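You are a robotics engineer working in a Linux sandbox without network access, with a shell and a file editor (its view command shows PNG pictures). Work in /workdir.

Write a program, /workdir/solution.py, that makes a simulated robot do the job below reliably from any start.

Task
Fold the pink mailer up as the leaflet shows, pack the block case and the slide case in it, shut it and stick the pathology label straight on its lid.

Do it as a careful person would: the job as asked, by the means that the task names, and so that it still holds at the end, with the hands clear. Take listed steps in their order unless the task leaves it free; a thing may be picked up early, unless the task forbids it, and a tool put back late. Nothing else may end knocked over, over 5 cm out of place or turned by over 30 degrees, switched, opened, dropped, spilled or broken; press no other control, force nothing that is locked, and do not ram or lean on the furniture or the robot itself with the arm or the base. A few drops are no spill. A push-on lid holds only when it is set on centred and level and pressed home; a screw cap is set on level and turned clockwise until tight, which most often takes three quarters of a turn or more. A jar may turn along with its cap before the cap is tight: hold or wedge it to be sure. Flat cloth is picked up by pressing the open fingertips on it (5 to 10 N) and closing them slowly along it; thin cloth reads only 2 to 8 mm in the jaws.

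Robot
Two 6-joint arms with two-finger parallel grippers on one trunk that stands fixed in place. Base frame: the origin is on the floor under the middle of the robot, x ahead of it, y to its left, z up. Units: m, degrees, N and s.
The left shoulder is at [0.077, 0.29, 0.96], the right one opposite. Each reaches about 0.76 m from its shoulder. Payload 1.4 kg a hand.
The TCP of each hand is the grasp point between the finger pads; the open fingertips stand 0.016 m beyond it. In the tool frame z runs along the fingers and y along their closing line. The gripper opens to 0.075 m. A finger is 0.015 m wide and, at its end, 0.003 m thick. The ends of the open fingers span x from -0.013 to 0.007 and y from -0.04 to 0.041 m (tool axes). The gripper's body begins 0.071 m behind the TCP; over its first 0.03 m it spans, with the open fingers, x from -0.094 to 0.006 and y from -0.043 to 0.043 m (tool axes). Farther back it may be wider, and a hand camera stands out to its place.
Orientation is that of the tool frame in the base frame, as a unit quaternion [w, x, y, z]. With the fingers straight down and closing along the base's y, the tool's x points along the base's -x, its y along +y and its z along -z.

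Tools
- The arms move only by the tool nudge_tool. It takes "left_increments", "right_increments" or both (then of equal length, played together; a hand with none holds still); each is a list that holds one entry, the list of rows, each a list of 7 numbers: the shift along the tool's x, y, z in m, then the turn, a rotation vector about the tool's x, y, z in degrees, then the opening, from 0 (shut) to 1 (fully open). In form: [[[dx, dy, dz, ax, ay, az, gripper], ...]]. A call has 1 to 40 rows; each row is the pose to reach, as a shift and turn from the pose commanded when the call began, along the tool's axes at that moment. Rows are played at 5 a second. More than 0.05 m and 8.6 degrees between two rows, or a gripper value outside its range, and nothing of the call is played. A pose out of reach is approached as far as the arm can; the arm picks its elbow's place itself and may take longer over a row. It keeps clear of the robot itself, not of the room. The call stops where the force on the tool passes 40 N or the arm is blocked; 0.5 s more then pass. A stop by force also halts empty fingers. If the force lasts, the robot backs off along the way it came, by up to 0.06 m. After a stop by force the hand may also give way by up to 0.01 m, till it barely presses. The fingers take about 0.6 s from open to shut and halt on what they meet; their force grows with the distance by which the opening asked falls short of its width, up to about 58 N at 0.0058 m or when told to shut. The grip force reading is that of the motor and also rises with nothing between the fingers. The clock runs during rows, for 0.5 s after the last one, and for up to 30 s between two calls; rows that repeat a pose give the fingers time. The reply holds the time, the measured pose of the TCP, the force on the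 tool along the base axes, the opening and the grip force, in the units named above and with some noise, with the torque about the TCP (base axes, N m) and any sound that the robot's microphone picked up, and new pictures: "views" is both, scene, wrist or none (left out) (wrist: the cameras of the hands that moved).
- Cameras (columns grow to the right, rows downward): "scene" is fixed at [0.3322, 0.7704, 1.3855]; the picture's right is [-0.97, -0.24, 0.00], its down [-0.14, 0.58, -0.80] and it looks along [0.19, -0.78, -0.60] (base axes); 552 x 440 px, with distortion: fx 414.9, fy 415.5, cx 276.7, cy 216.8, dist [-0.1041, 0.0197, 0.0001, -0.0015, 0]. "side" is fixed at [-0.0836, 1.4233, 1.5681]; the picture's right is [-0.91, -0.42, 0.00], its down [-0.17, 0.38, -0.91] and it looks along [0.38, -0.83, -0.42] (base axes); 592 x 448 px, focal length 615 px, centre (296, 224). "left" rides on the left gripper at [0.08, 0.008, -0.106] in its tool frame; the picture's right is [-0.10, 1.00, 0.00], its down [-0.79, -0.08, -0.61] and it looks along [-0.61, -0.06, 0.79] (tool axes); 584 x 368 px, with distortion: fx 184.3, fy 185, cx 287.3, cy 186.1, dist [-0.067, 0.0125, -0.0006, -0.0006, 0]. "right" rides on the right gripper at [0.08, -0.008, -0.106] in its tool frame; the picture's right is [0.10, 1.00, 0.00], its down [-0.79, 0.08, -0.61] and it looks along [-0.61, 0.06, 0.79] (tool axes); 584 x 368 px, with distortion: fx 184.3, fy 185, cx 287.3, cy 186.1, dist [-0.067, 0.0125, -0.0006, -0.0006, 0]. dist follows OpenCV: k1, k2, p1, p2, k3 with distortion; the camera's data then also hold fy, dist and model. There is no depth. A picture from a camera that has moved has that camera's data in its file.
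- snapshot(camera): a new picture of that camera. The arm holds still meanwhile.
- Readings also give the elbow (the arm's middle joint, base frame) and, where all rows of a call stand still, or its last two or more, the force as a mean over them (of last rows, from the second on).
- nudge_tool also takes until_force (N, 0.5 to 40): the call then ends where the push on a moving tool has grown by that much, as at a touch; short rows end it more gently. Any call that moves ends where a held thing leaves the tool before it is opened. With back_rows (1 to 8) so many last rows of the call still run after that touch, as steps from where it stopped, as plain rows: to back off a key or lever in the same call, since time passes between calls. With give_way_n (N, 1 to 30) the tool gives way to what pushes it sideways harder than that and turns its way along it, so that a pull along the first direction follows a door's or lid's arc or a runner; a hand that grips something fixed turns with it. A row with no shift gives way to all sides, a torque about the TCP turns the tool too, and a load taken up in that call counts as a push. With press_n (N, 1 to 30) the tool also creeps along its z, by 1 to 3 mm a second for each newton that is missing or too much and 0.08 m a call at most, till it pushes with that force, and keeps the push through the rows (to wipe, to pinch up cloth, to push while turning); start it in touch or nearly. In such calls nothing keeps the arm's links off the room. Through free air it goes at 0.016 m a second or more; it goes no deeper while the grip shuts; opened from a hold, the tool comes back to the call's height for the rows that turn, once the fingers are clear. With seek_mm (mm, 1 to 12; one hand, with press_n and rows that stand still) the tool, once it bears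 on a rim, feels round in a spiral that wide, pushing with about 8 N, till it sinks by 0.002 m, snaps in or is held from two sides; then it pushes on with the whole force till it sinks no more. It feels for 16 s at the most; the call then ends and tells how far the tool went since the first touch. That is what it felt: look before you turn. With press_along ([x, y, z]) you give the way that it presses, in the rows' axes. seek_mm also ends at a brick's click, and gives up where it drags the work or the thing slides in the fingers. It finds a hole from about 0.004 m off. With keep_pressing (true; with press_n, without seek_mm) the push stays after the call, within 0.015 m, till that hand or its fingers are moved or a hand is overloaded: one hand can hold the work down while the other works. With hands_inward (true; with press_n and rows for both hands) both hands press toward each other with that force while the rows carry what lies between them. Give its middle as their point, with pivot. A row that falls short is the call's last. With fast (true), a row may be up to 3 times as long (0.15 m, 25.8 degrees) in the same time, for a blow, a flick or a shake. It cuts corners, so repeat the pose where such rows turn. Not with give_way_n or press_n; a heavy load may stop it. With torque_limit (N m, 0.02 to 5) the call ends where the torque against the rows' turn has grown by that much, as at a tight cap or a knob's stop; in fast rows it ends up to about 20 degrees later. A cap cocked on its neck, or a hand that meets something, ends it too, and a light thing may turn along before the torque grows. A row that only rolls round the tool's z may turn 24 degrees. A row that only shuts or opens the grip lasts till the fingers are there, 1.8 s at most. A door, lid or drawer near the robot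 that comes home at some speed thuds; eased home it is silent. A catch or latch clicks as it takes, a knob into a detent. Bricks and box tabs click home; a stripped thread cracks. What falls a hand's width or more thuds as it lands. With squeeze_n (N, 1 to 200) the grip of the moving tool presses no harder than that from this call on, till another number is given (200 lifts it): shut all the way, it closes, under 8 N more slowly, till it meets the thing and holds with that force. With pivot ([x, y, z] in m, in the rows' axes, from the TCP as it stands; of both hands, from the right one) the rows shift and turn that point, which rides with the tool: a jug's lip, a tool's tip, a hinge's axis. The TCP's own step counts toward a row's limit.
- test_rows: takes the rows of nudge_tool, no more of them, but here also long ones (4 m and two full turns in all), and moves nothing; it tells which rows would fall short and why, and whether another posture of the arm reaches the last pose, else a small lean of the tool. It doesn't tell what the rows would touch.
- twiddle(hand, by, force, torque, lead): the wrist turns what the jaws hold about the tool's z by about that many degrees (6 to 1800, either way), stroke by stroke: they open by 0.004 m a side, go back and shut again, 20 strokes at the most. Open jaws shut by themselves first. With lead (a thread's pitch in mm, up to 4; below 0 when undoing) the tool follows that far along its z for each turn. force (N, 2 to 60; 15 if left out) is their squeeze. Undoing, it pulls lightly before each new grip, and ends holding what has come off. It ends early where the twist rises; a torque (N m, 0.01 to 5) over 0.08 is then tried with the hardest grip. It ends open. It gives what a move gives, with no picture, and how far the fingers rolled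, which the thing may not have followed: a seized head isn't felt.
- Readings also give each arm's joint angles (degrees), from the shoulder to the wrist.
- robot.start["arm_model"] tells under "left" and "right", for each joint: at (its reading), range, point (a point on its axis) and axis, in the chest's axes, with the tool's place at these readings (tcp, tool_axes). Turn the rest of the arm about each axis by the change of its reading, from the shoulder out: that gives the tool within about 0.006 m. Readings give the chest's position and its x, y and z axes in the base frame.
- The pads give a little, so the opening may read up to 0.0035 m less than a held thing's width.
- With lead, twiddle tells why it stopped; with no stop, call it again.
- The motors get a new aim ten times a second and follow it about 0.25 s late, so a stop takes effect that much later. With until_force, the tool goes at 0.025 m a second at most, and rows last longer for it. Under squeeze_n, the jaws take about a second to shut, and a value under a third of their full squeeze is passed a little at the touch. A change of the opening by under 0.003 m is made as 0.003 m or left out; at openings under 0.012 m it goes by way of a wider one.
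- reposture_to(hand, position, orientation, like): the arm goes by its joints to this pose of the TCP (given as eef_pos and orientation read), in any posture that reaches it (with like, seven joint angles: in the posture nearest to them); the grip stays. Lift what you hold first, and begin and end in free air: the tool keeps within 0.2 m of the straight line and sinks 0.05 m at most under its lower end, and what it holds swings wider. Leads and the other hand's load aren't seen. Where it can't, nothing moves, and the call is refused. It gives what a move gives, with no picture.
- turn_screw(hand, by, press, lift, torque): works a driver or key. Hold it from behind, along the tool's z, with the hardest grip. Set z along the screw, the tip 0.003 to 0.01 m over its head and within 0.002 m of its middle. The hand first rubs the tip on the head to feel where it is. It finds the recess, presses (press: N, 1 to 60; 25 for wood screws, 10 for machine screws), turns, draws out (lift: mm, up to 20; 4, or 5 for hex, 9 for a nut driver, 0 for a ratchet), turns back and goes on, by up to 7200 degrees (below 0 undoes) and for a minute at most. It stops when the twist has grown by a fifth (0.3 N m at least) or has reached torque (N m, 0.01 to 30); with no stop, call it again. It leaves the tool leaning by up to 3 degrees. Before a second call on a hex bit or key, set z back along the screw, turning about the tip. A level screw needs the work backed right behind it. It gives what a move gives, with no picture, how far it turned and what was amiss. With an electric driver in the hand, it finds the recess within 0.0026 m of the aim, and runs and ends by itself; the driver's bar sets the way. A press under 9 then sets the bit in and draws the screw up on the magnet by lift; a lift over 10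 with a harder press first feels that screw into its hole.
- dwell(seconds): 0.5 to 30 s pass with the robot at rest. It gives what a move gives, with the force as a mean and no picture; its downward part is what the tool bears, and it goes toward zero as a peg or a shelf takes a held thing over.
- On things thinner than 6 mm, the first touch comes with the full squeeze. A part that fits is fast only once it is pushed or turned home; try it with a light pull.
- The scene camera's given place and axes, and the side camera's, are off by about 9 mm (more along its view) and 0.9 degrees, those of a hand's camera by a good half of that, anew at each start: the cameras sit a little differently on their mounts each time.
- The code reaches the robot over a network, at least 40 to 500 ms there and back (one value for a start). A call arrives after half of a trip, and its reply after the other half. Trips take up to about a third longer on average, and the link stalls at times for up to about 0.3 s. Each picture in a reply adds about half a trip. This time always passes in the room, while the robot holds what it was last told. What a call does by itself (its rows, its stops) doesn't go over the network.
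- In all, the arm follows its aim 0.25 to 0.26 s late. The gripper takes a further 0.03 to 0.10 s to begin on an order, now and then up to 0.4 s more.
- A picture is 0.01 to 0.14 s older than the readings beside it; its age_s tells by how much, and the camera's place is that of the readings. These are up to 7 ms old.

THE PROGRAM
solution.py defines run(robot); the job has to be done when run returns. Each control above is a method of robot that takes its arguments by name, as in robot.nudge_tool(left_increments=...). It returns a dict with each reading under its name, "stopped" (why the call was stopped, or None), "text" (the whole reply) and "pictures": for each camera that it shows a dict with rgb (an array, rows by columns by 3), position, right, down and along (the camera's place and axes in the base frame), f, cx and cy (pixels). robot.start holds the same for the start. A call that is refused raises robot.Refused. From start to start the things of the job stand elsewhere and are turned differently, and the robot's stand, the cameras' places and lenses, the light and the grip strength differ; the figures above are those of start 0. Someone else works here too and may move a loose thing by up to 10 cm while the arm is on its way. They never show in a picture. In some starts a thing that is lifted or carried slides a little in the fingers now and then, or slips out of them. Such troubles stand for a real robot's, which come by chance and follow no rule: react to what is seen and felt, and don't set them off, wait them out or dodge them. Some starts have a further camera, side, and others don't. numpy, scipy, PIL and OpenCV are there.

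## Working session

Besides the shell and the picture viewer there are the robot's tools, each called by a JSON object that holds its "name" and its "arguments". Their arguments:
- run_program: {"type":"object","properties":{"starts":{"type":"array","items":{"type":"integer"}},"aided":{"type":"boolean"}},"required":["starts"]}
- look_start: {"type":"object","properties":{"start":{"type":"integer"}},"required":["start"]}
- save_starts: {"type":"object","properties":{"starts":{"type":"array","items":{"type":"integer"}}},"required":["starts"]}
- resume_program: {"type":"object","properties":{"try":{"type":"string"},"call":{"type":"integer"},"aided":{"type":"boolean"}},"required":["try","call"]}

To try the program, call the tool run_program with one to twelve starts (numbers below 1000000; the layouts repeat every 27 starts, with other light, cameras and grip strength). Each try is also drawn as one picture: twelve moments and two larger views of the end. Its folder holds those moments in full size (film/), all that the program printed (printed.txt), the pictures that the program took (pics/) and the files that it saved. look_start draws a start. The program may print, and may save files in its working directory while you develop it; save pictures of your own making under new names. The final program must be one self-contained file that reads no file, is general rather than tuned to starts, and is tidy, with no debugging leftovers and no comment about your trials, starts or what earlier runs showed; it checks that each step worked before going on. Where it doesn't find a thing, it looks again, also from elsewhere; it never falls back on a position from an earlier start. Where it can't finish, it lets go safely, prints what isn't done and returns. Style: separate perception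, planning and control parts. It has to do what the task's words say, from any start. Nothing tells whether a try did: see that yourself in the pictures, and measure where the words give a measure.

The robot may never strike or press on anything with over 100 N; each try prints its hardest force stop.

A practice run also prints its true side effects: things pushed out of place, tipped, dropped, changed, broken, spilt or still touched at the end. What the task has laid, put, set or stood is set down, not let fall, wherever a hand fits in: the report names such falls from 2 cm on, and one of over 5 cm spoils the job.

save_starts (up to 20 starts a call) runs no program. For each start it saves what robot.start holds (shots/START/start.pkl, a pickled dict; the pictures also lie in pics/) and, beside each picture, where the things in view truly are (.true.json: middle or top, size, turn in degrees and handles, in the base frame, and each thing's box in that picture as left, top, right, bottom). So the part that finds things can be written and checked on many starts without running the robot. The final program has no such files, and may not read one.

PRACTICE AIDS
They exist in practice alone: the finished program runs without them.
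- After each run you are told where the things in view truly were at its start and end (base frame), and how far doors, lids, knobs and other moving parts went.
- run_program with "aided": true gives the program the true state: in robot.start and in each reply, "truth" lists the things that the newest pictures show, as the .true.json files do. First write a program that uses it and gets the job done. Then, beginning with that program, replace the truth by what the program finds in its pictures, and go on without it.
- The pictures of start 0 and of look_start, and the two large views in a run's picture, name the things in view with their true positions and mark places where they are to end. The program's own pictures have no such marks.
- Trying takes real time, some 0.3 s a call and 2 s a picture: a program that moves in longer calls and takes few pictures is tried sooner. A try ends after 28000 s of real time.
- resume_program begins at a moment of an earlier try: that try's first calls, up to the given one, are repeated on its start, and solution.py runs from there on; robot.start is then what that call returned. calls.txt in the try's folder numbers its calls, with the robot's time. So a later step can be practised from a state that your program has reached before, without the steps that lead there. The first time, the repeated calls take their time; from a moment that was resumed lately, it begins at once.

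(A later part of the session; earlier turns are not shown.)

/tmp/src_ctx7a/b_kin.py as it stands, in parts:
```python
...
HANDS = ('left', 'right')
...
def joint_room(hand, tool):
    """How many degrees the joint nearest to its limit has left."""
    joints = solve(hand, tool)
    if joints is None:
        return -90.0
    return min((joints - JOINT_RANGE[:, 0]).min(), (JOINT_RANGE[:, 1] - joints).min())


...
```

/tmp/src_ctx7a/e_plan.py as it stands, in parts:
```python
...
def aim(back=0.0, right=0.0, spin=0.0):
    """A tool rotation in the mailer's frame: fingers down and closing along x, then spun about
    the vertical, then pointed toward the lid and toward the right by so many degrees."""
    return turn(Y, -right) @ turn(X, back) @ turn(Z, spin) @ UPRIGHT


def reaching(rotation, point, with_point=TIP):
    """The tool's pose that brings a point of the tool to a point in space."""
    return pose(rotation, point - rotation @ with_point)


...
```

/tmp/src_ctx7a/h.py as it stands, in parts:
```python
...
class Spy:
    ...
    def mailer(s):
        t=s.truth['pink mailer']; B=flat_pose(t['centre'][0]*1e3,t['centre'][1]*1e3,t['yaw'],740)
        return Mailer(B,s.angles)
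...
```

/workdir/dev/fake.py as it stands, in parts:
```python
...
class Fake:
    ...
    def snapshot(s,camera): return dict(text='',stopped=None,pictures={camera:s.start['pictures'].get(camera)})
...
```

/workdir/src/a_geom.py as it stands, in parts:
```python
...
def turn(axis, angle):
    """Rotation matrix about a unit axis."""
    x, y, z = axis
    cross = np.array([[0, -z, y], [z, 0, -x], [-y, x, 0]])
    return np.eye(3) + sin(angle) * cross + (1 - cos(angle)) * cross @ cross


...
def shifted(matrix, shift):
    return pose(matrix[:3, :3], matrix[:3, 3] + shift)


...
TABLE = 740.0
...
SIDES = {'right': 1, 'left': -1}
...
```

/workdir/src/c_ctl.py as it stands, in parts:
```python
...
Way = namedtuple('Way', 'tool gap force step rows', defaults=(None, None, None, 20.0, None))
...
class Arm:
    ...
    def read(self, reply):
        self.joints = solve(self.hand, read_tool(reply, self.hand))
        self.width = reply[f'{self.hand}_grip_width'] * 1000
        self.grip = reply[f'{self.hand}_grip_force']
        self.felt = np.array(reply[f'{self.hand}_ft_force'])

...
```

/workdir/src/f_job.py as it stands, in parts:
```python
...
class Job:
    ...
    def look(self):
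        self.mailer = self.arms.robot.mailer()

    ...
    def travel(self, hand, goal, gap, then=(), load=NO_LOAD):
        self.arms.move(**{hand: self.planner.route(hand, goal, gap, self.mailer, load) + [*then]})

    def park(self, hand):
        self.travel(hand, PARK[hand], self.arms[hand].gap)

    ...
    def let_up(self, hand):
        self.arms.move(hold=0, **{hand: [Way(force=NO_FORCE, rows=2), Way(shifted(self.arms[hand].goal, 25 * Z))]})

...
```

View /workdir/v/a.png

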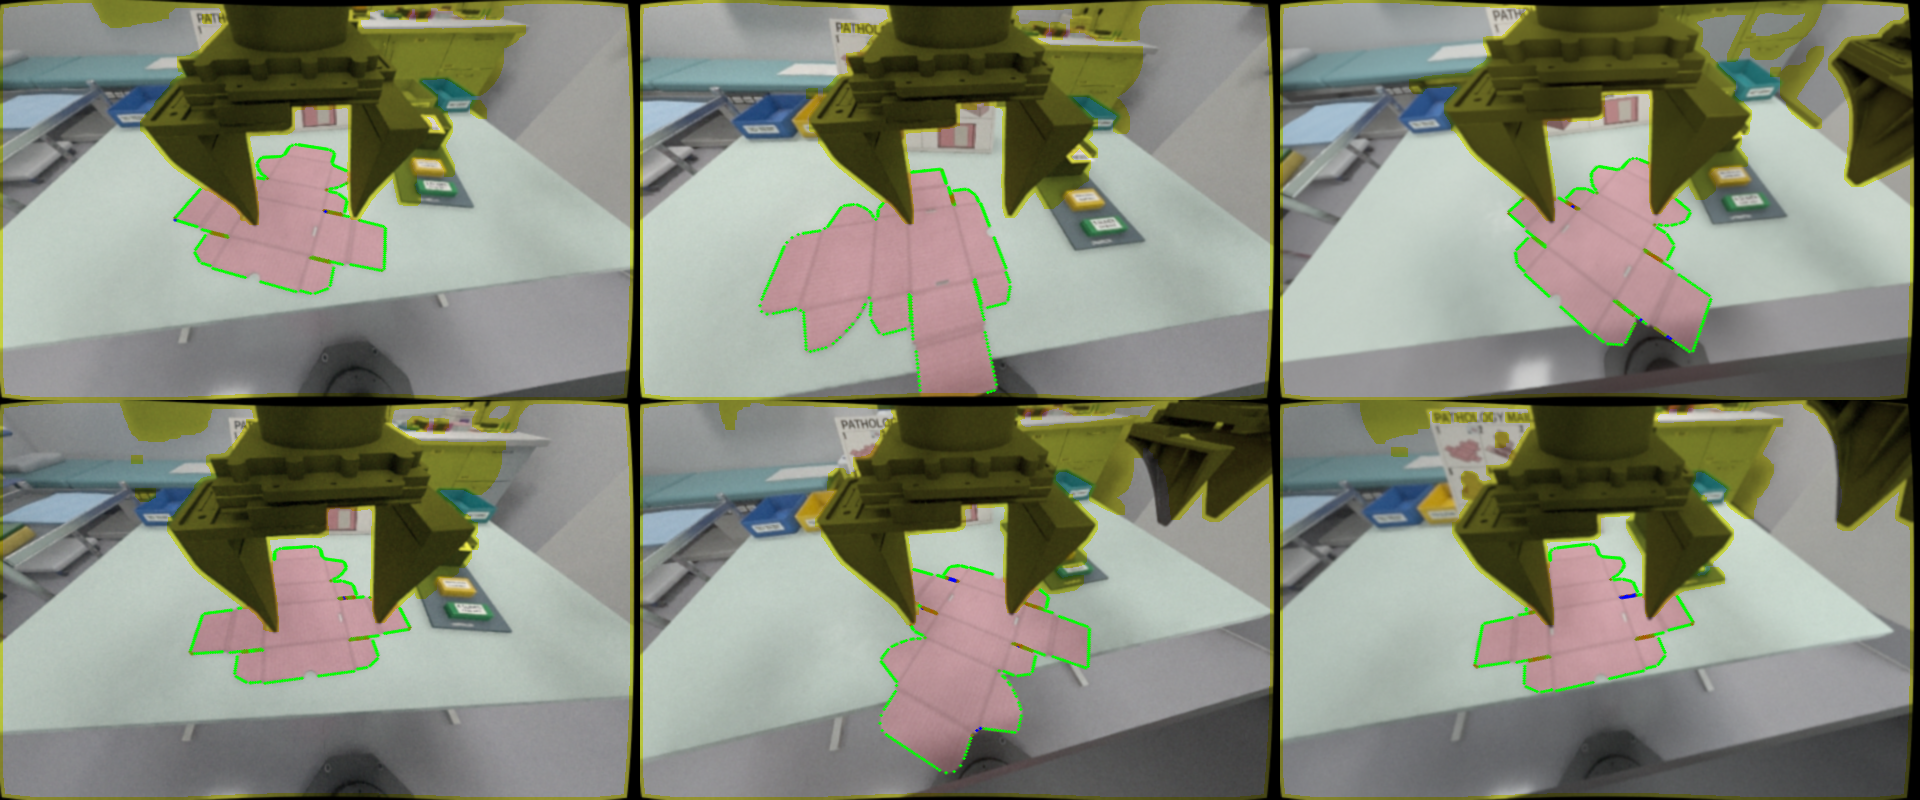

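```bash
cd /workdir && cat > dev/m2.py <<'E'
def run(robot):
    job=Job(Spy(robot)); A=job.arms; S=A.robot; job.look(); B=job.mailer.place; data=[]
    c=np.array([np.clip(B[0,3],380,450),np.clip(B[1,3],-20,130),TABLE])
    def view(hand,tag,point,back,inward,spin,gap=75.):
        sign=SIDES[hand]
        try: job.travel(hand,reaching(turn(Z,-90)@aim(back,-sign*inward,sign*spin),point),gap)
        except Failure as e: print(hand,tag,e); return
        data.append((hand,tag,S.snapshot(camera=hand)['pictures'][hand],{k:v for k,v in S.last.items() if k!='pictures'},dict(S.truth)))
    job.park('right')
    for hand in HANDS:
        s=-SIDES[hand]
        view(hand,'A',np.array([300,130*s,990]),0,0,0)
        view(hand,'B',np.array([430,60*s+50,930]),10,40,-90)
        view(hand,'C',c+(-30,60*s,70),0,30,0)
        view(hand,'D',c+(0,90*s,70),0,10,90)
        view(hand,'E',c+(-40,40*s,90),45,10,30)
        view(hand,'F',c+(30,110*s,80),15,15,-60)
        view(hand,'G',c+(-50,120*s,110),10,15,45,0.)
        view(hand,'H',c+(20,100*s,130),20,35,-45,0.)
        for lean,spin in((30,0),(12,90)):
            t=reaching(turn(Z,-90)@aim(0,s*lean,-s*spin),np.r_[B[0,3]+10,np.clip(B[1,3],-20,200)+20*s,743])
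            job.travel(hand,shifted(t,35*Z),0.,then=[Way(shifted(t,10*Z),step=7),Way(t,force=-5*Z,rows=4)])
            data.append((hand,'touch',None,{k:v for k,v in S.last.items() if k!='pictures'},None)); job.let_up(hand)
        job.park(hand)
    pickle.dump((robot.start,data),open('data.pkl','wb')); print('time',S.time)
E
./mk dev/m2.py && for s in 0 1 8 11 17 20; do timeout 200 python3 dev/fake.py $s | cut -c1-150 | tail -4; done
```

```text
right B a place is out of the right arm's reach
right B a place is out of the right arm's reach
right B a place is out of the right arm's reach
right B a place is out of the right arm's reach
right B a place is out of the right arm's reach
time 86.79999999999998
right B a place is out of the right arm's reach
time 88.79999999999998
Traceback (most recent call last):
  File "/workdir/dev/fake.py", line 36, in <module>
    G['FAKE']=f; G['run'](f)
                 ~~~~~~~~^^^
  File "solution.py", line 1736, in run
    job.travel(hand,shifted(t,35*Z),0.,then=[Way(shifted(t,10*Z),step=7),Way(t,force=-5*Z,rows=4)])
    ~~~~~~~~~~^^^^^^^^^^^^^^^^^^^^^^^^^^^^^^^^^^^^^^^^^^^^^^^^^^^^^^^^^^^^^^^^^^^^^^^^^^^^^^^^^^^^^
  File "solution.py", line 1145, in travel
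    self.arms.move(**{hand: self.planner.route(hand, goal, gap, self.mailer, load) + [*then]})
                            ~~~~~~~~~~~~~~~~~~^^^^^^^^^^^^^^^^^^^^^^^^^^^^^^^^^^^^
  File "solution.py", line 1091, in route
    raise Failure(f'a place is out of the {hand} arm\'s reach')
sol.Failure: a place is out of the right arm's reach
Traceback (most recent call last):
  File "/workdir/dev/fake.py", line 36, in <module>
    G['FAKE']=f; G['run'](f)
                 ~~~~~~~~^^^
  File "solution.py", line 1736, in run
    job.travel(hand,shifted(t,35*Z),0.,then=[Way(shifted(t,10*Z),step=7),Way(t,force=-5*Z,rows=4)])
    ~~~~~~~~~~^^^^^^^^^^^^^^^^^^^^^^^^^^^^^^^^^^^^^^^^^^^^^^^^^^^^^^^^^^^^^^^^^^^^^^^^^^^^^^^^^^^^^
  File "solution.py", line 1145, in travel
    self.arms.move(**{hand: self.planner.route(hand, goal, gap, self.mailer, load) + [*then]})
                            ~~~~~~~~~~~~~~~~~~^^^^^^^^^^^^^^^^^^^^^^^^^^^^^^^^^^^^
  File "solution.py", line 1091, in route
    raise Failure(f'a place is out of the {hand} arm\'s reach')
sol.Failure: a place is out of the right arm's reach
Traceback (most recent call last):
  File "/workdir/dev/fake.py", line 36, in <module>
    G['FAKE']=f; G['run'](f)
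                 ~~~~~~~~^^^
  File "solution.py", line 1736, in run
    job.travel(hand,shifted(t,35*Z),0.,then=[Way(shifted(t,10*Z),step=7),Way(t,force=-5*Z,rows=4)])
    ~~~~~~~~~~^^^^^^^^^^^^^^^^^^^^^^^^^^^^^^^^^^^^^^^^^^^^^^^^^^^^^^^^^^^^^^^^^^^^^^^^^^^^^^^^^^^^^
  File "solution.py", line 1145, in travel
    self.arms.move(**{hand: self.planner.route(hand, goal, gap, self.mailer, load) + [*then]})
                            ~~~~~~~~~~~~~~~~~~^^^^^^^^^^^^^^^^^^^^^^^^^^^^^^^^^^^^
  File "solution.py", line 1091, in route
    raise Failure(f'a place is out of the {hand} arm\'s reach')
sol.Failure: a place is out of the right arm's reach
Traceback (most recent call last):
  File "/workdir/dev/fake.py", line 36, in <module>
    G['FAKE']=f; G['run'](f)
                 ~~~~~~~~^^^
  File "solution.py", line 1736, in run
    job.travel(hand,shifted(t,35*Z),0.,then=[Way(shifted(t,10*Z),step=7),Way(t,force=-5*Z,rows=4)])
    ~~~~~~~~~~^^^^^^^^^^^^^^^^^^^^^^^^^^^^^^^^^^^^^^^^^^^^^^^^^^^^^^^^^^^^^^^^^^^^^^^^^^^^^^^^^^^^^
  File "solution.py", line 1145, in travel
    self.arms.move(**{hand: self.planner.route(hand, goal, gap, self.mailer, load) + [*then]})
                            ~~~~~~~~~~~~~~~~~~^^^^^^^^^^^^^^^^^^^^^^^^^^^^^^^^^^^^
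  File "solution.py", line 1091, in route
    raise Failure(f'a place is out of the {hand} arm\'s reach')
sol.Failure: a place is out of the right arm's reach
```

```bash
cd /workdir && python3 - <<'E'
s=open('dev/m2.py').read()
s=s.replace("view(hand,'B',np.array([430,60*s+50,930]),10,40,-90)","view(hand,'B',np.array([420,70*s+40,930]),15,35,-55)")
s=s.replace("for lean,spin in((30,0),(12,90)):","for lean,spin in((30,0),(20,90)):").replace("            job.travel(hand,shifted(t,35*Z)","            if joint_room(hand,t)<3: continue\n            job.travel(hand,shifted(t,35*Z)")
open('dev/m2.py','w').write(s)
E
./mk dev/m2.py && for s in 0 1 8 11 17 20; do timeout 200 python3 dev/fake.py $s | cut -c1-150 | tail -4; done
```

```text
time 75.7
time 90.3
time 76.10000000000001
time 75.7
time 89.49999999999999
time 89.49999999999999
```

{"name": "run_program", "arguments": {"starts": [0,1,8,11,17,20], "aided": true}}

```text
start 0: the program ran to its end; ended at 84 s after 39 calls; force stops 0; side effects: none; picture: runs/055_start0/film.png
truly, at the start (base frame, m): pink mailer middle [0.431, 0.192, 0.741], turned -110.0 degrees; block case middle [0.547, -0.183, 0.758], turned -102.0 degrees; pink mailer inside top [0.434, 0.191, 0.743], turned -110.0 degrees; slide case middle [0.477, -0.168, 0.757], turned -102.0 degrees; pathology label middle [0.646, -0.204, 0.823], turned -102.0 degrees; pink mailer right front ear middle [0.318, 0.125, 0.741], turned to -0.0 degrees (shut 90.0, open 0.0); pink mailer front wall middle [0.353, 0.221, 0.741], turned to 0.0 degrees (shut 90.0, open 0.0); pink mailer right outer wall middle [0.39, 0.085, 0.741], turned to -0.0 degrees (shut 90.0, open 0.0); pink mailer right wall top middle [0.378, 0.052, 0.741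], turned to -0.0 degrees (shut 90.0, open 0.0); pink mailer right inner wall middle [0.366, 0.02, 0.741], turned to -0.0 degrees (shut 90.0, open 0.0); pink mailer right back ear middle [0.471, 0.068, 0.741], turned to 0.0 degrees (shut 90.0, open 0.0); pink mailer left front ear middle [0.39, 0.317, 0.741], turned to -0.0 degrees (shut 90.0, open 0.0); pink mailer back wall middle [0.509, 0.163, 0.741], turned to -0.0 degrees (shut 90.0, open 0.0); pink mailer left outer wall middle [0.471, 0.3, 0.741], turned to -0.0 degrees (shut 90.0, open 0.0); pink mailer right lid wing middle [0.551, 0.046, 0.741], turned to 0.0 degrees (shut 90.0, open 0.0); pink mailer left wall top middle [0.483, 0.333, 0.741], turned to -0.0 degrees (shut 90.0, open 0.0)
truly, at the end (base frame, m): pink mailer middle [0.431, 0.192, 0.741], turned -110.0 degrees; block case middle [0.547, -0.183, 0.758], turned -102.0 degrees; pink mailer inside top [0.434, 0.191, 0.743], turned -110.0 degrees; slide case middle [0.477, -0.168, 0.757], turned -102.0 degrees; pathology label middle [0.646, -0.204, 0.823], turned -102.0 degrees; pink mailer left front ear middle [0.39, 0.317, 0.742], turned to 0.0 degrees (shut 90.0, open 0.0); pink mailer front wall middle [0.353, 0.221, 0.742], turned to 0.0 degrees (shut 90.0, open 0.0); pink mailer left outer wall middle [0.471, 0.3, 0.742], turned to 0.0 degrees (shut 90.0, open 0.0); pink mailer left wall top middle [0.483, 0.333, 0.742], turned to -0.0 degrees (shut 90.0, open 0.0); pink mailer left inner wall middle [0.495, 0.364, 0.742], turned to -0.0 degrees (shut 90.0, open 0.0); pink mailer right front ear middle [0.318, 0.125, 0.742], turned to 0.0 degrees (shut 90.0, open 0.0); pink mailer left back ear middle [0.543, 0.26, 0.742], turned to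 0.0 degrees (shut 90.0, open 0.0); pink mailer back wall middle [0.509, 0.163, 0.741], turned to -0.0 degrees (shut 90.0, open 0.0); pink mailer right outer wall middle [0.39, 0.085, 0.741], turned to -0.0 degrees (shut 90.0, open 0.0); pink mailer right wall top middle [0.378, 0.052, 0.741], turned to -0.0 degrees (shut 90.0, open 0.0); pink mailer right back ear middle [0.471, 0.068, 0.741], turned to -0.0 degrees (shut 90.0, open 0.0)
truly, parts that move: pink mailer right front ear turns from 90 (shut) to 0 (open) degrees: -0 at the start, -0 to -0 on the way, 0 at the end; pink mailer front wall turns from 90 (shut) to 0 (open) degrees: 0 at the start, 0 to 0 on the way, 0 at the end; pink mailer right outer wall turns from 90 (shut) to 0 (open) degrees: -0 at the start, -0 to -0 on the way, -0 at the end; pink mailer right wall top turns from 90 (shut) to 0 (open) degrees: -0 at the start, -0 to -0 on the way, -0 at the end; pink mailer right inner wall turns from 90 (shut) to 0 (open) degrees: -0 at the start, -0 to -0 on the way, -0 at the end; pink mailer right back ear turns from 90 (shut) to 0 (open) degrees: 0 at the start, 0 to 0 on the way, -0 at the end; pink mailer left front ear turns from 90 (shut) to 0 (open) degrees: -0 at the start, -0 to -0 on the way, 0 at the end; pink mailer back wall turns from 90 (shut) to 0 (open) degrees: -0 at the start, -0 to -0 on the way, -0 at the end
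time 84.0

start 1: the program ran to its end; ended at 97 s after 43 calls; force stops 0; side effects: none; picture: runs/055_start1/film.png
truly, at the start (base frame, m): pink mailer middle [0.478, 0.057, 0.741], turned -112.0 degrees; block case middle [0.638, -0.224, 0.758], turned -95.0 degrees; pink mailer inside top [0.482, 0.055, 0.743], turned -112.0 degrees; slide case middle [0.566, -0.217, 0.757], turned -95.0 degrees; pathology label middle [0.738, -0.233, 0.823], turned -95.0 degrees; pink mailer right front ear middle [0.364, -0.007, 0.741], turned to -0.0 degrees (shut 90.0, open 0.0); pink mailer front wall middle [0.402, 0.088, 0.741], turned to 0.0 degrees (shut 90.0, open 0.0); pink mailer right inner wall middle [0.409, -0.113, 0.741], turned to -0.0 degrees (shut 90.0, open 0.0); pink mailer right wall top middle [0.422, -0.082, 0.741], turned to -0.0 degrees (shut 90.0, open 0.0); pink mailer left front ear middle [0.442, 0.182, 0.741], turned to -0.0 degrees (shut 90.0, open 0.0); pink mailer right outer wall middle [0.435, -0.05, 0.741], turned to -0.0 degrees (shut 90.0, open 0.0); pink mailer right back ear middle [0.515, -0.069, 0.741], turned to 0.0 degrees (shut 90.0, open 0.0); pink mailer left outer wall middle [0.522, 0.163, 0.741], turned to -0.0 degrees (shut 90.0, open 0.0); pink mailer back wall middle [0.555, 0.025, 0.741], turned to -0.0 degrees (shut 90.0, open 0.0); pink mailer left wall top middle [0.535, 0.195, 0.741], turned to -0.0 degrees (shut 90.0, open 0.0); pink mailer right lid wing middle [0.594, -0.094, 0.741], turned to 0.0 degrees (shut 90.0, open 0.0)
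truly, at the end (base frame, m): pink mailer middle [0.478, 0.057, 0.742], turned -112.0 degrees; block case middle [0.638, -0.224, 0.758], turned -95.0 degrees; pink mailer inside top [0.482, 0.055, 0.743], turned -112.0 degrees; slide case middle [0.566, -0.217, 0.757], turned -95.0 degrees; pathology label middle [0.738, -0.233, 0.823], turned -95.0 degrees; pink mailer left front ear middle [0.442, 0.183, 0.742], turned to 0.0 degrees (shut 90.0, open 0.0); pink mailer right inner wall middle [0.409, -0.113, 0.742], turned to -0.0 degrees (shut 90.0, open 0.0); pink mailer left inner wall middle [0.548, 0.227, 0.742], turned to -0.0 degrees (shut 90.0, open 0.0); pink mailer front wall middle [0.402, 0.088, 0.742], turned to -0.0 degrees (shut 90.0, open 0.0); pink mailer left wall top middle [0.535, 0.196, 0.742], turned to -0.0 degrees (shut 90.0, open 0.0); pink mailer left outer wall middle [0.522, 0.163, 0.742], turned to 0.0 degrees (shut 90.0, open 0.0); pink mailer right wall top middle [0.422, -0.082, 0.742], turned to -0.0 degrees (shut 90.0, open 0.0); pink mailer right outer wall middle [0.435, -0.05, 0.742], turned to 0.0 degrees (shut 90.0, open 0.0); pink mailer right front ear middle [0.364, -0.007, 0.742], turned to 0.0 degrees (shut 90.0, open 0.0); pink mailer right back ear middle [0.515, -0.069, 0.742], turned to 0.0 degrees (shut 90.0, open 0.0); pink mailer left back ear middle [0.593, 0.121, 0.742], turned to 0.0 degrees (shut 90.0, open 0.0)
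truly, parts that move: pink mailer right front ear turns from 90 (shut) to 0 (open) degrees: -0 at the start, -0 to -0 on the way, 0 at the end; pink mailer front wall turns from 90 (shut) to 0 (open) degrees: 0 at the start, 0 to 0 on the way, -0 at the end; pink mailer right inner wall turns from 90 (shut) to 0 (open) degrees: -0 at the start, -0 to -0 on the way, -0 at the end; pink mailer right wall top turns from 90 (shut) to 0 (open) degrees: -0 at the start, -0 to -0 on the way, -0 at the end; pink mailer left front ear turns from 90 (shut) to 0 (open) degrees: -0 at the start, -0 to -0 on the way, 0 at the end; pink mailer right outer wall turns from 90 (shut) to 0 (open) degrees: -0 at the start, -0 to -0 on the way, 0 at the end; pink mailer right back ear turns from 90 (shut) to 0 (open) degrees: 0 at the start, 0 to 0 on the way, 0 at the end; pink mailer left outer wall turns from 90 (shut) to 0 (open) degrees: -0 at the start, -0 to -0 on the way, 0 at the end
time 96.9

start 8: the program ran to its end; ended at 78 s after 39 calls; force stops 0; side effects: none; picture: runs/055_start8/film.png
truly, at the start (base frame, m): pink mailer middle [0.486, 0.223, 0.741], turned 144.0 degrees; block case middle [0.52, -0.16, 0.758], turned -90.0 degrees; pink mailer inside top [0.484, 0.22, 0.743], turned 144.0 degrees; slide case middle [0.448, -0.16, 0.757], turned -90.0 degrees; pathology label middle [0.621, -0.16, 0.823], turned -90.0 degrees; pink mailer right back ear middle [0.355, 0.218, 0.741], turned to 0.0 degrees (shut 90.0, open 0.0); pink mailer right lid wing middle [0.312, 0.147, 0.741], turned to 0.0 degrees (shut 90.0, open 0.0); pink mailer right outer wall middle [0.393, 0.291, 0.741], turned to -0.0 degrees (shut 90.0, open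 0.0); pink mailer back wall middle [0.437, 0.156, 0.741], turned to -0.0 degrees (shut 90.0, open 0.0); pink mailer right wall top middle [0.365, 0.312, 0.741], turned to -0.0 degrees (shut 90.0, open 0.0); pink mailer lid middle [0.389, 0.09, 0.741], turned to -0.0 degrees (shut 90.0, open 0.0); pink mailer right inner wall middle [0.338, 0.332, 0.741], turned to -0.0 degrees (shut 90.0, open 0.0); pink mailer tuck flap middle [0.343, 0.028, 0.741], turned to -0.0 degrees (shut 90.0, open 0.0); pink mailer right front ear middle [0.452, 0.349, 0.741], turned to -0.0 degrees (shut 90.0, open 0.0); pink mailer left back ear middle [0.52, 0.097, 0.741], turned to 0.0 degrees (shut 90.0, open 0.0); pink mailer left lid wing middle [0.465, 0.034, 0.741], turned to 0.0 degrees (shut 90.0, open 0.0)
truly, at the end (base frame, m): pink mailer middle [0.486, 0.223, 0.742], turned 144.0 degrees; block case middle [0.52, -0.16, 0.758], turned -90.0 degrees; pink mailer inside top [0.484, 0.22, 0.743], turned 144.0 degrees; slide case middle [0.448, -0.16, 0.757], turned -90.0 degrees; pathology label middle [0.621, -0.16, 0.823], turned -90.0 degrees; pink mailer right inner wall middle [0.338, 0.332, 0.742], turned to -0.0 degrees (shut 90.0, open 0.0); pink mailer right wall top middle [0.365, 0.312, 0.742], turned to -0.0 degrees (shut 90.0, open 0.0); pink mailer right outer wall middle [0.393, 0.291, 0.742], turned to 0.0 degrees (shut 90.0, open 0.0); pink mailer right back ear middle [0.355, 0.218, 0.742], turned to 0.0 degrees (shut 90.0, open 0.0); pink mailer right front ear middle [0.452, 0.349, 0.742], turned to 0.0 degrees (shut 90.0, open 0.0); pink mailer right lid wing middle [0.312, 0.147, 0.742], turned to 0.0 degrees (shut 90.0, open 0.0); pink mailer back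 wall middle [0.437, 0.156, 0.742], turned to 0.0 degrees (shut 90.0, open 0.0); pink mailer front wall middle [0.535, 0.29, 0.742], turned to 0.0 degrees (shut 90.0, open 0.0); pink mailer lid middle [0.389, 0.09, 0.742], turned to -0.0 degrees (shut 90.0, open 0.0); pink mailer tuck flap middle [0.343, 0.028, 0.742], turned to -0.0 degrees (shut 90.0, open 0.0); dispatch board middle [0.57, -0.16, 0.744], turned -90.0 degrees
truly, parts that move: pink mailer right back ear turns from 90 (shut) to 0 (open) degrees: 0 at the start, 0 to 0 on the way, 0 at the end; pink mailer right lid wing turns from 90 (shut) to 0 (open) degrees: 0 at the start, 0 to 0 on the way, 0 at the end; pink mailer right outer wall turns from 90 (shut) to 0 (open) degrees: -0 at the start, -0 to -0 on the way, 0 at the end; pink mailer back wall turns from 90 (shut) to 0 (open) degrees: -0 at the start, -0 to -0 on the way, 0 at the end; pink mailer right wall top turns from 90 (shut) to 0 (open) degrees: -0 at the start, -0 to -0 on the way, -0 at the end; pink mailer lid turns from 90 (shut) to 0 (open) degrees: -0 at the start, -0 to -0 on the way, -0 at the end; pink mailer right inner wall turns from 90 (shut) to 0 (open) degrees: -0 at the start, -0 to -0 on the way, -0 at the end; pink mailer tuck flap turns from 90 (shut) to 0 (open) degrees: -0 at the start, -0 to -0 on the way, -0 at the end
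time 78.4

start 11: the program ran to its end; ended at 88 s after 39 calls; force stops 0; side effects: none; picture: runs/055_start11/film.png
truly, at the start (base frame, m): pink mailer middle [0.439, 0.167, 0.741], turned -85.0 degrees; block case middle [0.511, -0.188, 0.758], turned -97.0 degrees; pink mailer inside top [0.443, 0.167, 0.743], turned -85.0 degrees; slide case middle [0.44, -0.18, 0.757], turned -97.0 degrees; pathology label middle [0.611, -0.2, 0.823], turned -97.0 degrees; pink mailer front wall middle [0.357, 0.16, 0.741], turned to 0.0 degrees (shut 90.0, open 0.0); pink mailer right front ear middle [0.367, 0.058, 0.741], turned to -0.0 degrees (shut 90.0, open 0.0); pink mailer left front ear middle [0.35, 0.262, 0.741], turned to -0.0 degrees (shut 90.0, open 0.0); pink mailer right outer wall middle [0.449, 0.052, 0.741], turned to -0.0 degrees (shut 90.0, open 0.0); pink mailer left outer wall middle [0.43, 0.281, 0.741], turned to -0.0 degrees (shut 90.0, open 0.0); pink mailer right wall top middle [0.452, 0.018, 0.741], turned to -0.0 degrees (shut 90.0, open 0.0); pink mailer left wall top middle [0.427, 0.316, 0.741], turned to -0.0 degrees (shut 90.0, open 0.0); pink mailer right inner wall middle [0.455, -0.016, 0.741], turned to -0.0 degrees (shut 90.0, open 0.0); pink mailer back wall middle [0.522, 0.174, 0.741], turned to -0.0 degrees (shut 90.0, open 0.0); pink mailer right back ear middle [0.529, 0.071, 0.741], turned to 0.0 degrees (shut 90.0, open 0.0); pink mailer left inner wall middle [0.424, 0.35, 0.741], turned to -0.0 degrees (shut 90.0, open 0.0)
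truly, at the end (base frame, m): pink mailer middle [0.439, 0.167, 0.742], turned -85.0 degrees; block case middle [0.511, -0.188, 0.758], turned -97.0 degrees; pink mailer inside top [0.443, 0.167, 0.743], turned -85.0 degrees; slide case middle [0.44, -0.18, 0.757], turned -97.0 degrees; pathology label middle [0.611, -0.2, 0.823], turned -97.0 degrees; pink mailer left front ear middle [0.35, 0.262, 0.742], turned to 0.0 degrees (shut 90.0, open 0.0); pink mailer left inner wall middle [0.424, 0.35, 0.742], turned to -0.0 degrees (shut 90.0, open 0.0); pink mailer left wall top middle [0.427, 0.316, 0.742], turned to -0.0 degrees (shut 90.0, open 0.0); pink mailer left outer wall middle [0.43, 0.281, 0.742], turned to 0.0 degrees (shut 90.0, open 0.0); pink mailer front wall middle [0.357, 0.16, 0.742], turned to 0.0 degrees (shut 90.0, open 0.0); pink mailer left back ear middle [0.512, 0.276, 0.742], turned to 0.0 degrees (shut 90.0, open 0.0); pink mailer back wall middle [0.522, 0.174, 0.742], turned to 0.0 degrees (shut 90.0, open 0.0); pink mailer right front ear middle [0.367, 0.058, 0.742], turned to 0.0 degrees (shut 90.0, open 0.0); dispatch board middle [0.561, -0.194, 0.744], turned -97.0 degrees; pink mailer left lid wing middle [0.595, 0.275, 0.742], turned to 0.0 degrees (shut 90.0, open 0.0); pink mailer right outer wall middle [0.449, 0.052, 0.742], turned to -0.0 degrees (shut 90.0, open 0.0)
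truly, parts that move: pink mailer front wall turns from 90 (shut) to 0 (open) degrees: 0 at the start, 0 to 0 on the way, 0 at the end; pink mailer right front ear turns from 90 (shut) to 0 (open) degrees: -0 at the start, -0 to -0 on the way, 0 at the end; pink mailer left front ear turns from 90 (shut) to 0 (open) degrees: -0 at the start, -0 to -0 on the way, 0 at the end; pink mailer right outer wall turns from 90 (shut) to 0 (open) degrees: -0 at the start, -0 to -0 on the way, -0 at the end; pink mailer left outer wall turns from 90 (shut) to 0 (open) degrees: -0 at the start, -0 to -0 on the way, 0 at the end; pink mailer right wall top turns from 90 (shut) to 0 (open) degrees: -0 at the start, -0 to -0 on the way, -0 at the end; pink mailer left wall top turns from 90 (shut) to 0 (open) degrees: -0 at the start, -0 to -0 on the way, -0 at the end; pink mailer right inner wall turns from 90 (shut) to 0 (open) degrees: -0 at the start, -0 to -0 on the way, -0 at the end
time 87.5

start 17: the program ran to its end; ended at 113 s after 43 calls; force stops 0; side effects: none; picture: runs/055_start17/film.png
truly, at the start (base frame, m): pink mailer middle [0.415, -0.028, 0.741], turned 53.0 degrees; block case middle [0.54, -0.28, 0.758], turned -88.0 degrees; pink mailer inside top [0.412, -0.026, 0.743], turned 53.0 degrees; slide case middle [0.468, -0.281, 0.757], turned -88.0 degrees; pathology label middle [0.641, -0.277, 0.823], turned -88.0 degrees; pink mailer lid middle [0.284, 0.072, 0.741], turned to -0.0 degrees (shut 90.0, open 0.0); pink mailer left lid wing middle [0.227, -0.004, 0.741], turned to 0.0 degrees (shut 90.0, open 0.0); pink mailer tuck flap middle [0.223, 0.119, 0.741], turned to -0.0 degrees (shut 90.0, open 0.0); pink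 mailer back wall middle [0.349, 0.022, 0.741], turned to -0.0 degrees (shut 90.0, open 0.0); pink mailer left inner wall middle [0.303, -0.174, 0.741], turned to -0.0 degrees (shut 90.0, open 0.0); pink mailer left back ear middle [0.288, -0.06, 0.741], turned to 0.0 degrees (shut 90.0, open 0.0); pink mailer left wall top middle [0.324, -0.147, 0.741], turned to -0.0 degrees (shut 90.0, open 0.0); pink mailer right lid wing middle [0.342, 0.147, 0.741], turned to 0.0 degrees (shut 90.0, open 0.0); pink mailer left front ear middle [0.417, -0.159, 0.741], turned to -0.0 degrees (shut 90.0, open 0.0); pink mailer left outer wall middle [0.345, -0.12, 0.741], turned to -0.0 degrees (shut 90.0, open 0.0); pink mailer right back ear middle [0.412, 0.103, 0.741], turned to 0.0 degrees (shut 90.0, open 0.0)
truly, at the end (base frame, m): pink mailer middle [0.415, -0.028, 0.742], turned 53.0 degrees; block case middle [0.54, -0.28, 0.758], turned -88.0 degrees; pink mailer inside top [0.412, -0.026, 0.743], turned 53.0 degrees; slide case middle [0.468, -0.281, 0.757], turned -88.0 degrees; pathology label middle [0.641, -0.277, 0.823], turned -88.0 degrees; pink mailer left inner wall middle [0.303, -0.174, 0.742], turned to -0.0 degrees (shut 90.0, open 0.0); pink mailer left wall top middle [0.324, -0.147, 0.742], turned to -0.0 degrees (shut 90.0, open 0.0); pink mailer right lid wing middle [0.342, 0.147, 0.742], turned to 0.0 degrees (shut 90.0, open 0.0); pink mailer left front ear middle [0.417, -0.159, 0.742], turned to 0.0 degrees (shut 90.0, open 0.0); pink mailer left outer wall middle [0.345, -0.12, 0.742], turned to 0.0 degrees (shut 90.0, open 0.0); pink mailer tuck flap middle [0.223, 0.119, 0.741], turned to -0.0 degrees (shut 90.0, open 0.0); pink mailer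 right back ear middle [0.412, 0.103, 0.742], turned to 0.0 degrees (shut 90.0, open 0.0); pink mailer lid middle [0.284, 0.072, 0.742], turned to -0.0 degrees (shut 90.0, open 0.0); pink mailer left back ear middle [0.288, -0.06, 0.742], turned to 0.0 degrees (shut 90.0, open 0.0); dispatch board middle [0.59, -0.278, 0.744], turned -88.0 degrees; pink mailer front wall middle [0.48, -0.079, 0.742], turned to 0.0 degrees (shut 90.0, open 0.0)
truly, parts that move: pink mailer lid turns from 90 (shut) to 0 (open) degrees: -0 at the start, -0 to -0 on the way, -0 at the end; pink mailer left lid wing turns from 90 (shut) to 0 (open) degrees: 0 at the start, 0 to 0 on the way, -0 at the end; pink mailer tuck flap turns from 90 (shut) to 0 (open) degrees: -0 at the start, -0 to -0 on the way, -0 at the end; pink mailer back wall turns from 90 (shut) to 0 (open) degrees: -0 at the start, -0 to -0 on the way, -0 at the end; pink mailer left inner wall turns from 90 (shut) to 0 (open) degrees: -0 at the start, -0 to -0 on the way, -0 at the end; pink mailer left back ear turns from 90 (shut) to 0 (open) degrees: 0 at the start, 0 to 0 on the way, 0 at the end; pink mailer left wall top turns from 90 (shut) to 0 (open) degrees: -0 at the start, -0 to -0 on the way, -0 at the end; pink mailer right lid wing turns from 90 (shut) to 0 (open) degrees: 0 at the start, 0 to 0 on the way, 0 at the end
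time 112.3

start 20: the program ran to its end; ended at 102 s after 43 calls; force stops 0; side effects: none; picture: runs/055_start20/film.png
truly, at the start (base frame, m): pink mailer middle [0.389, 0.033, 0.741], turned -87.0 degrees; block case middle [0.563, -0.236, 0.758], turned -87.0 degrees; pink mailer inside top [0.393, 0.034, 0.743], turned -87.0 degrees; slide case middle [0.491, -0.24, 0.757], turned -87.0 degrees; pathology label middle [0.664, -0.231, 0.823], turned -87.0 degrees; pink mailer front wall middle [0.306, 0.029, 0.741], turned to 0.0 degrees (shut 90.0, open 0.0); pink mailer left front ear middle [0.303, 0.132, 0.741], turned to -0.0 degrees (shut 90.0, open 0.0); pink mailer right front ear middle [0.312, -0.073, 0.741], turned to -0.0 degrees (shut 90.0, open 0.0); pink mailer left outer wall middle [0.384, 0.148, 0.741], turned to -0.0 degrees (shut 90.0, open 0.0); pink mailer right outer wall middle [0.395, -0.081, 0.741], turned to -0.0 degrees (shut 90.0, open 0.0); pink mailer right inner wall middle [0.398, -0.15, 0.741], turned to -0.0 degrees (shut 90.0, open 0.0); pink mailer left wall top middle [0.382, 0.183, 0.741], turned to -0.0 degrees (shut 90.0, open 0.0); pink mailer right wall top middle [0.396, -0.116, 0.741], turned to -0.0 degrees (shut 90.0, open 0.0); pink mailer back wall middle [0.472, 0.037, 0.741], turned to -0.0 degrees (shut 90.0, open 0.0); pink mailer left inner wall middle [0.38, 0.217, 0.741], turned to -0.0 degrees (shut 90.0, open 0.0); pink mailer left back ear middle [0.466, 0.14, 0.741], turned to 0.0 degrees (shut 90.0, open 0.0)
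truly, at the end (base frame, m): pink mailer middle [0.389, 0.034, 0.741], turned -87.0 degrees; block case middle [0.563, -0.236, 0.758], turned -87.0 degrees; pink mailer inside top [0.393, 0.034, 0.743], turned -87.0 degrees; slide case middle [0.491, -0.24, 0.757], turned -87.0 degrees; pathology label middle [0.664, -0.231, 0.823], turned -87.0 degrees; pink mailer left inner wall middle [0.38, 0.217, 0.742], turned to -0.0 degrees (shut 90.0, open 0.0); pink mailer left wall top middle [0.382, 0.184, 0.742], turned to -0.0 degrees (shut 90.0, open 0.0); pink mailer left outer wall middle [0.384, 0.149, 0.742], turned to 0.0 degrees (shut 90.0, open 0.0); pink mailer left front ear middle [0.303, 0.132, 0.742], turned to 0.0 degrees (shut 90.0, open 0.0); pink mailer right inner wall middle [0.398, -0.15, 0.742], turned to -0.0 degrees (shut 90.0, open 0.0); pink mailer right wall top middle [0.396, -0.116, 0.742], turned to -0.0 degrees (shut 90.0, open 0.0); pink mailer left back ear middle [0.466, 0.14, 0.742], turned to 0.0 degrees (shut 90.0, open 0.0); pink mailer right front ear middle [0.313, -0.072, 0.742], turned to 0.0 degrees (shut 90.0, open 0.0); pink mailer right outer wall middle [0.395, -0.081, 0.742], turned to 0.0 degrees (shut 90.0, open 0.0); pink mailer front wall middle [0.307, 0.03, 0.742], turned to 0.0 degrees (shut 90.0, open 0.0); pink mailer left lid wing middle [0.549, 0.137, 0.742], turned to 0.0 degrees (shut 90.0, open 0.0)
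truly, parts that move: pink mailer front wall turns from 90 (shut) to 0 (open) degrees: 0 at the start, 0 to 0 on the way, 0 at the end; pink mailer left front ear turns from 90 (shut) to 0 (open) degrees: -0 at the start, -0 to -0 on the way, 0 at the end; pink mailer right front ear turns from 90 (shut) to 0 (open) degrees: -0 at the start, -0 to -0 on the way, 0 at the end; pink mailer left outer wall turns from 90 (shut) to 0 (open) degrees: -0 at the start, -0 to -0 on the way, 0 at the end; pink mailer right outer wall turns from 90 (shut) to 0 (open) degrees: -0 at the start, -0 to -0 on the way, 0 at the end; pink mailer right inner wall turns from 90 (shut) to 0 (open) degrees: -0 at the start, -0 to -0 on the way, -0 at the end; pink mailer left wall top turns from 90 (shut) to 0 (open) degrees: -0 at the start, -0 to -0 on the way, -0 at the end; pink mailer right wall top turns from 90 (shut) to 0 (open) degrees: -0 at the start, -0 to -0 on the way, -0 at the end
time 102.2
```

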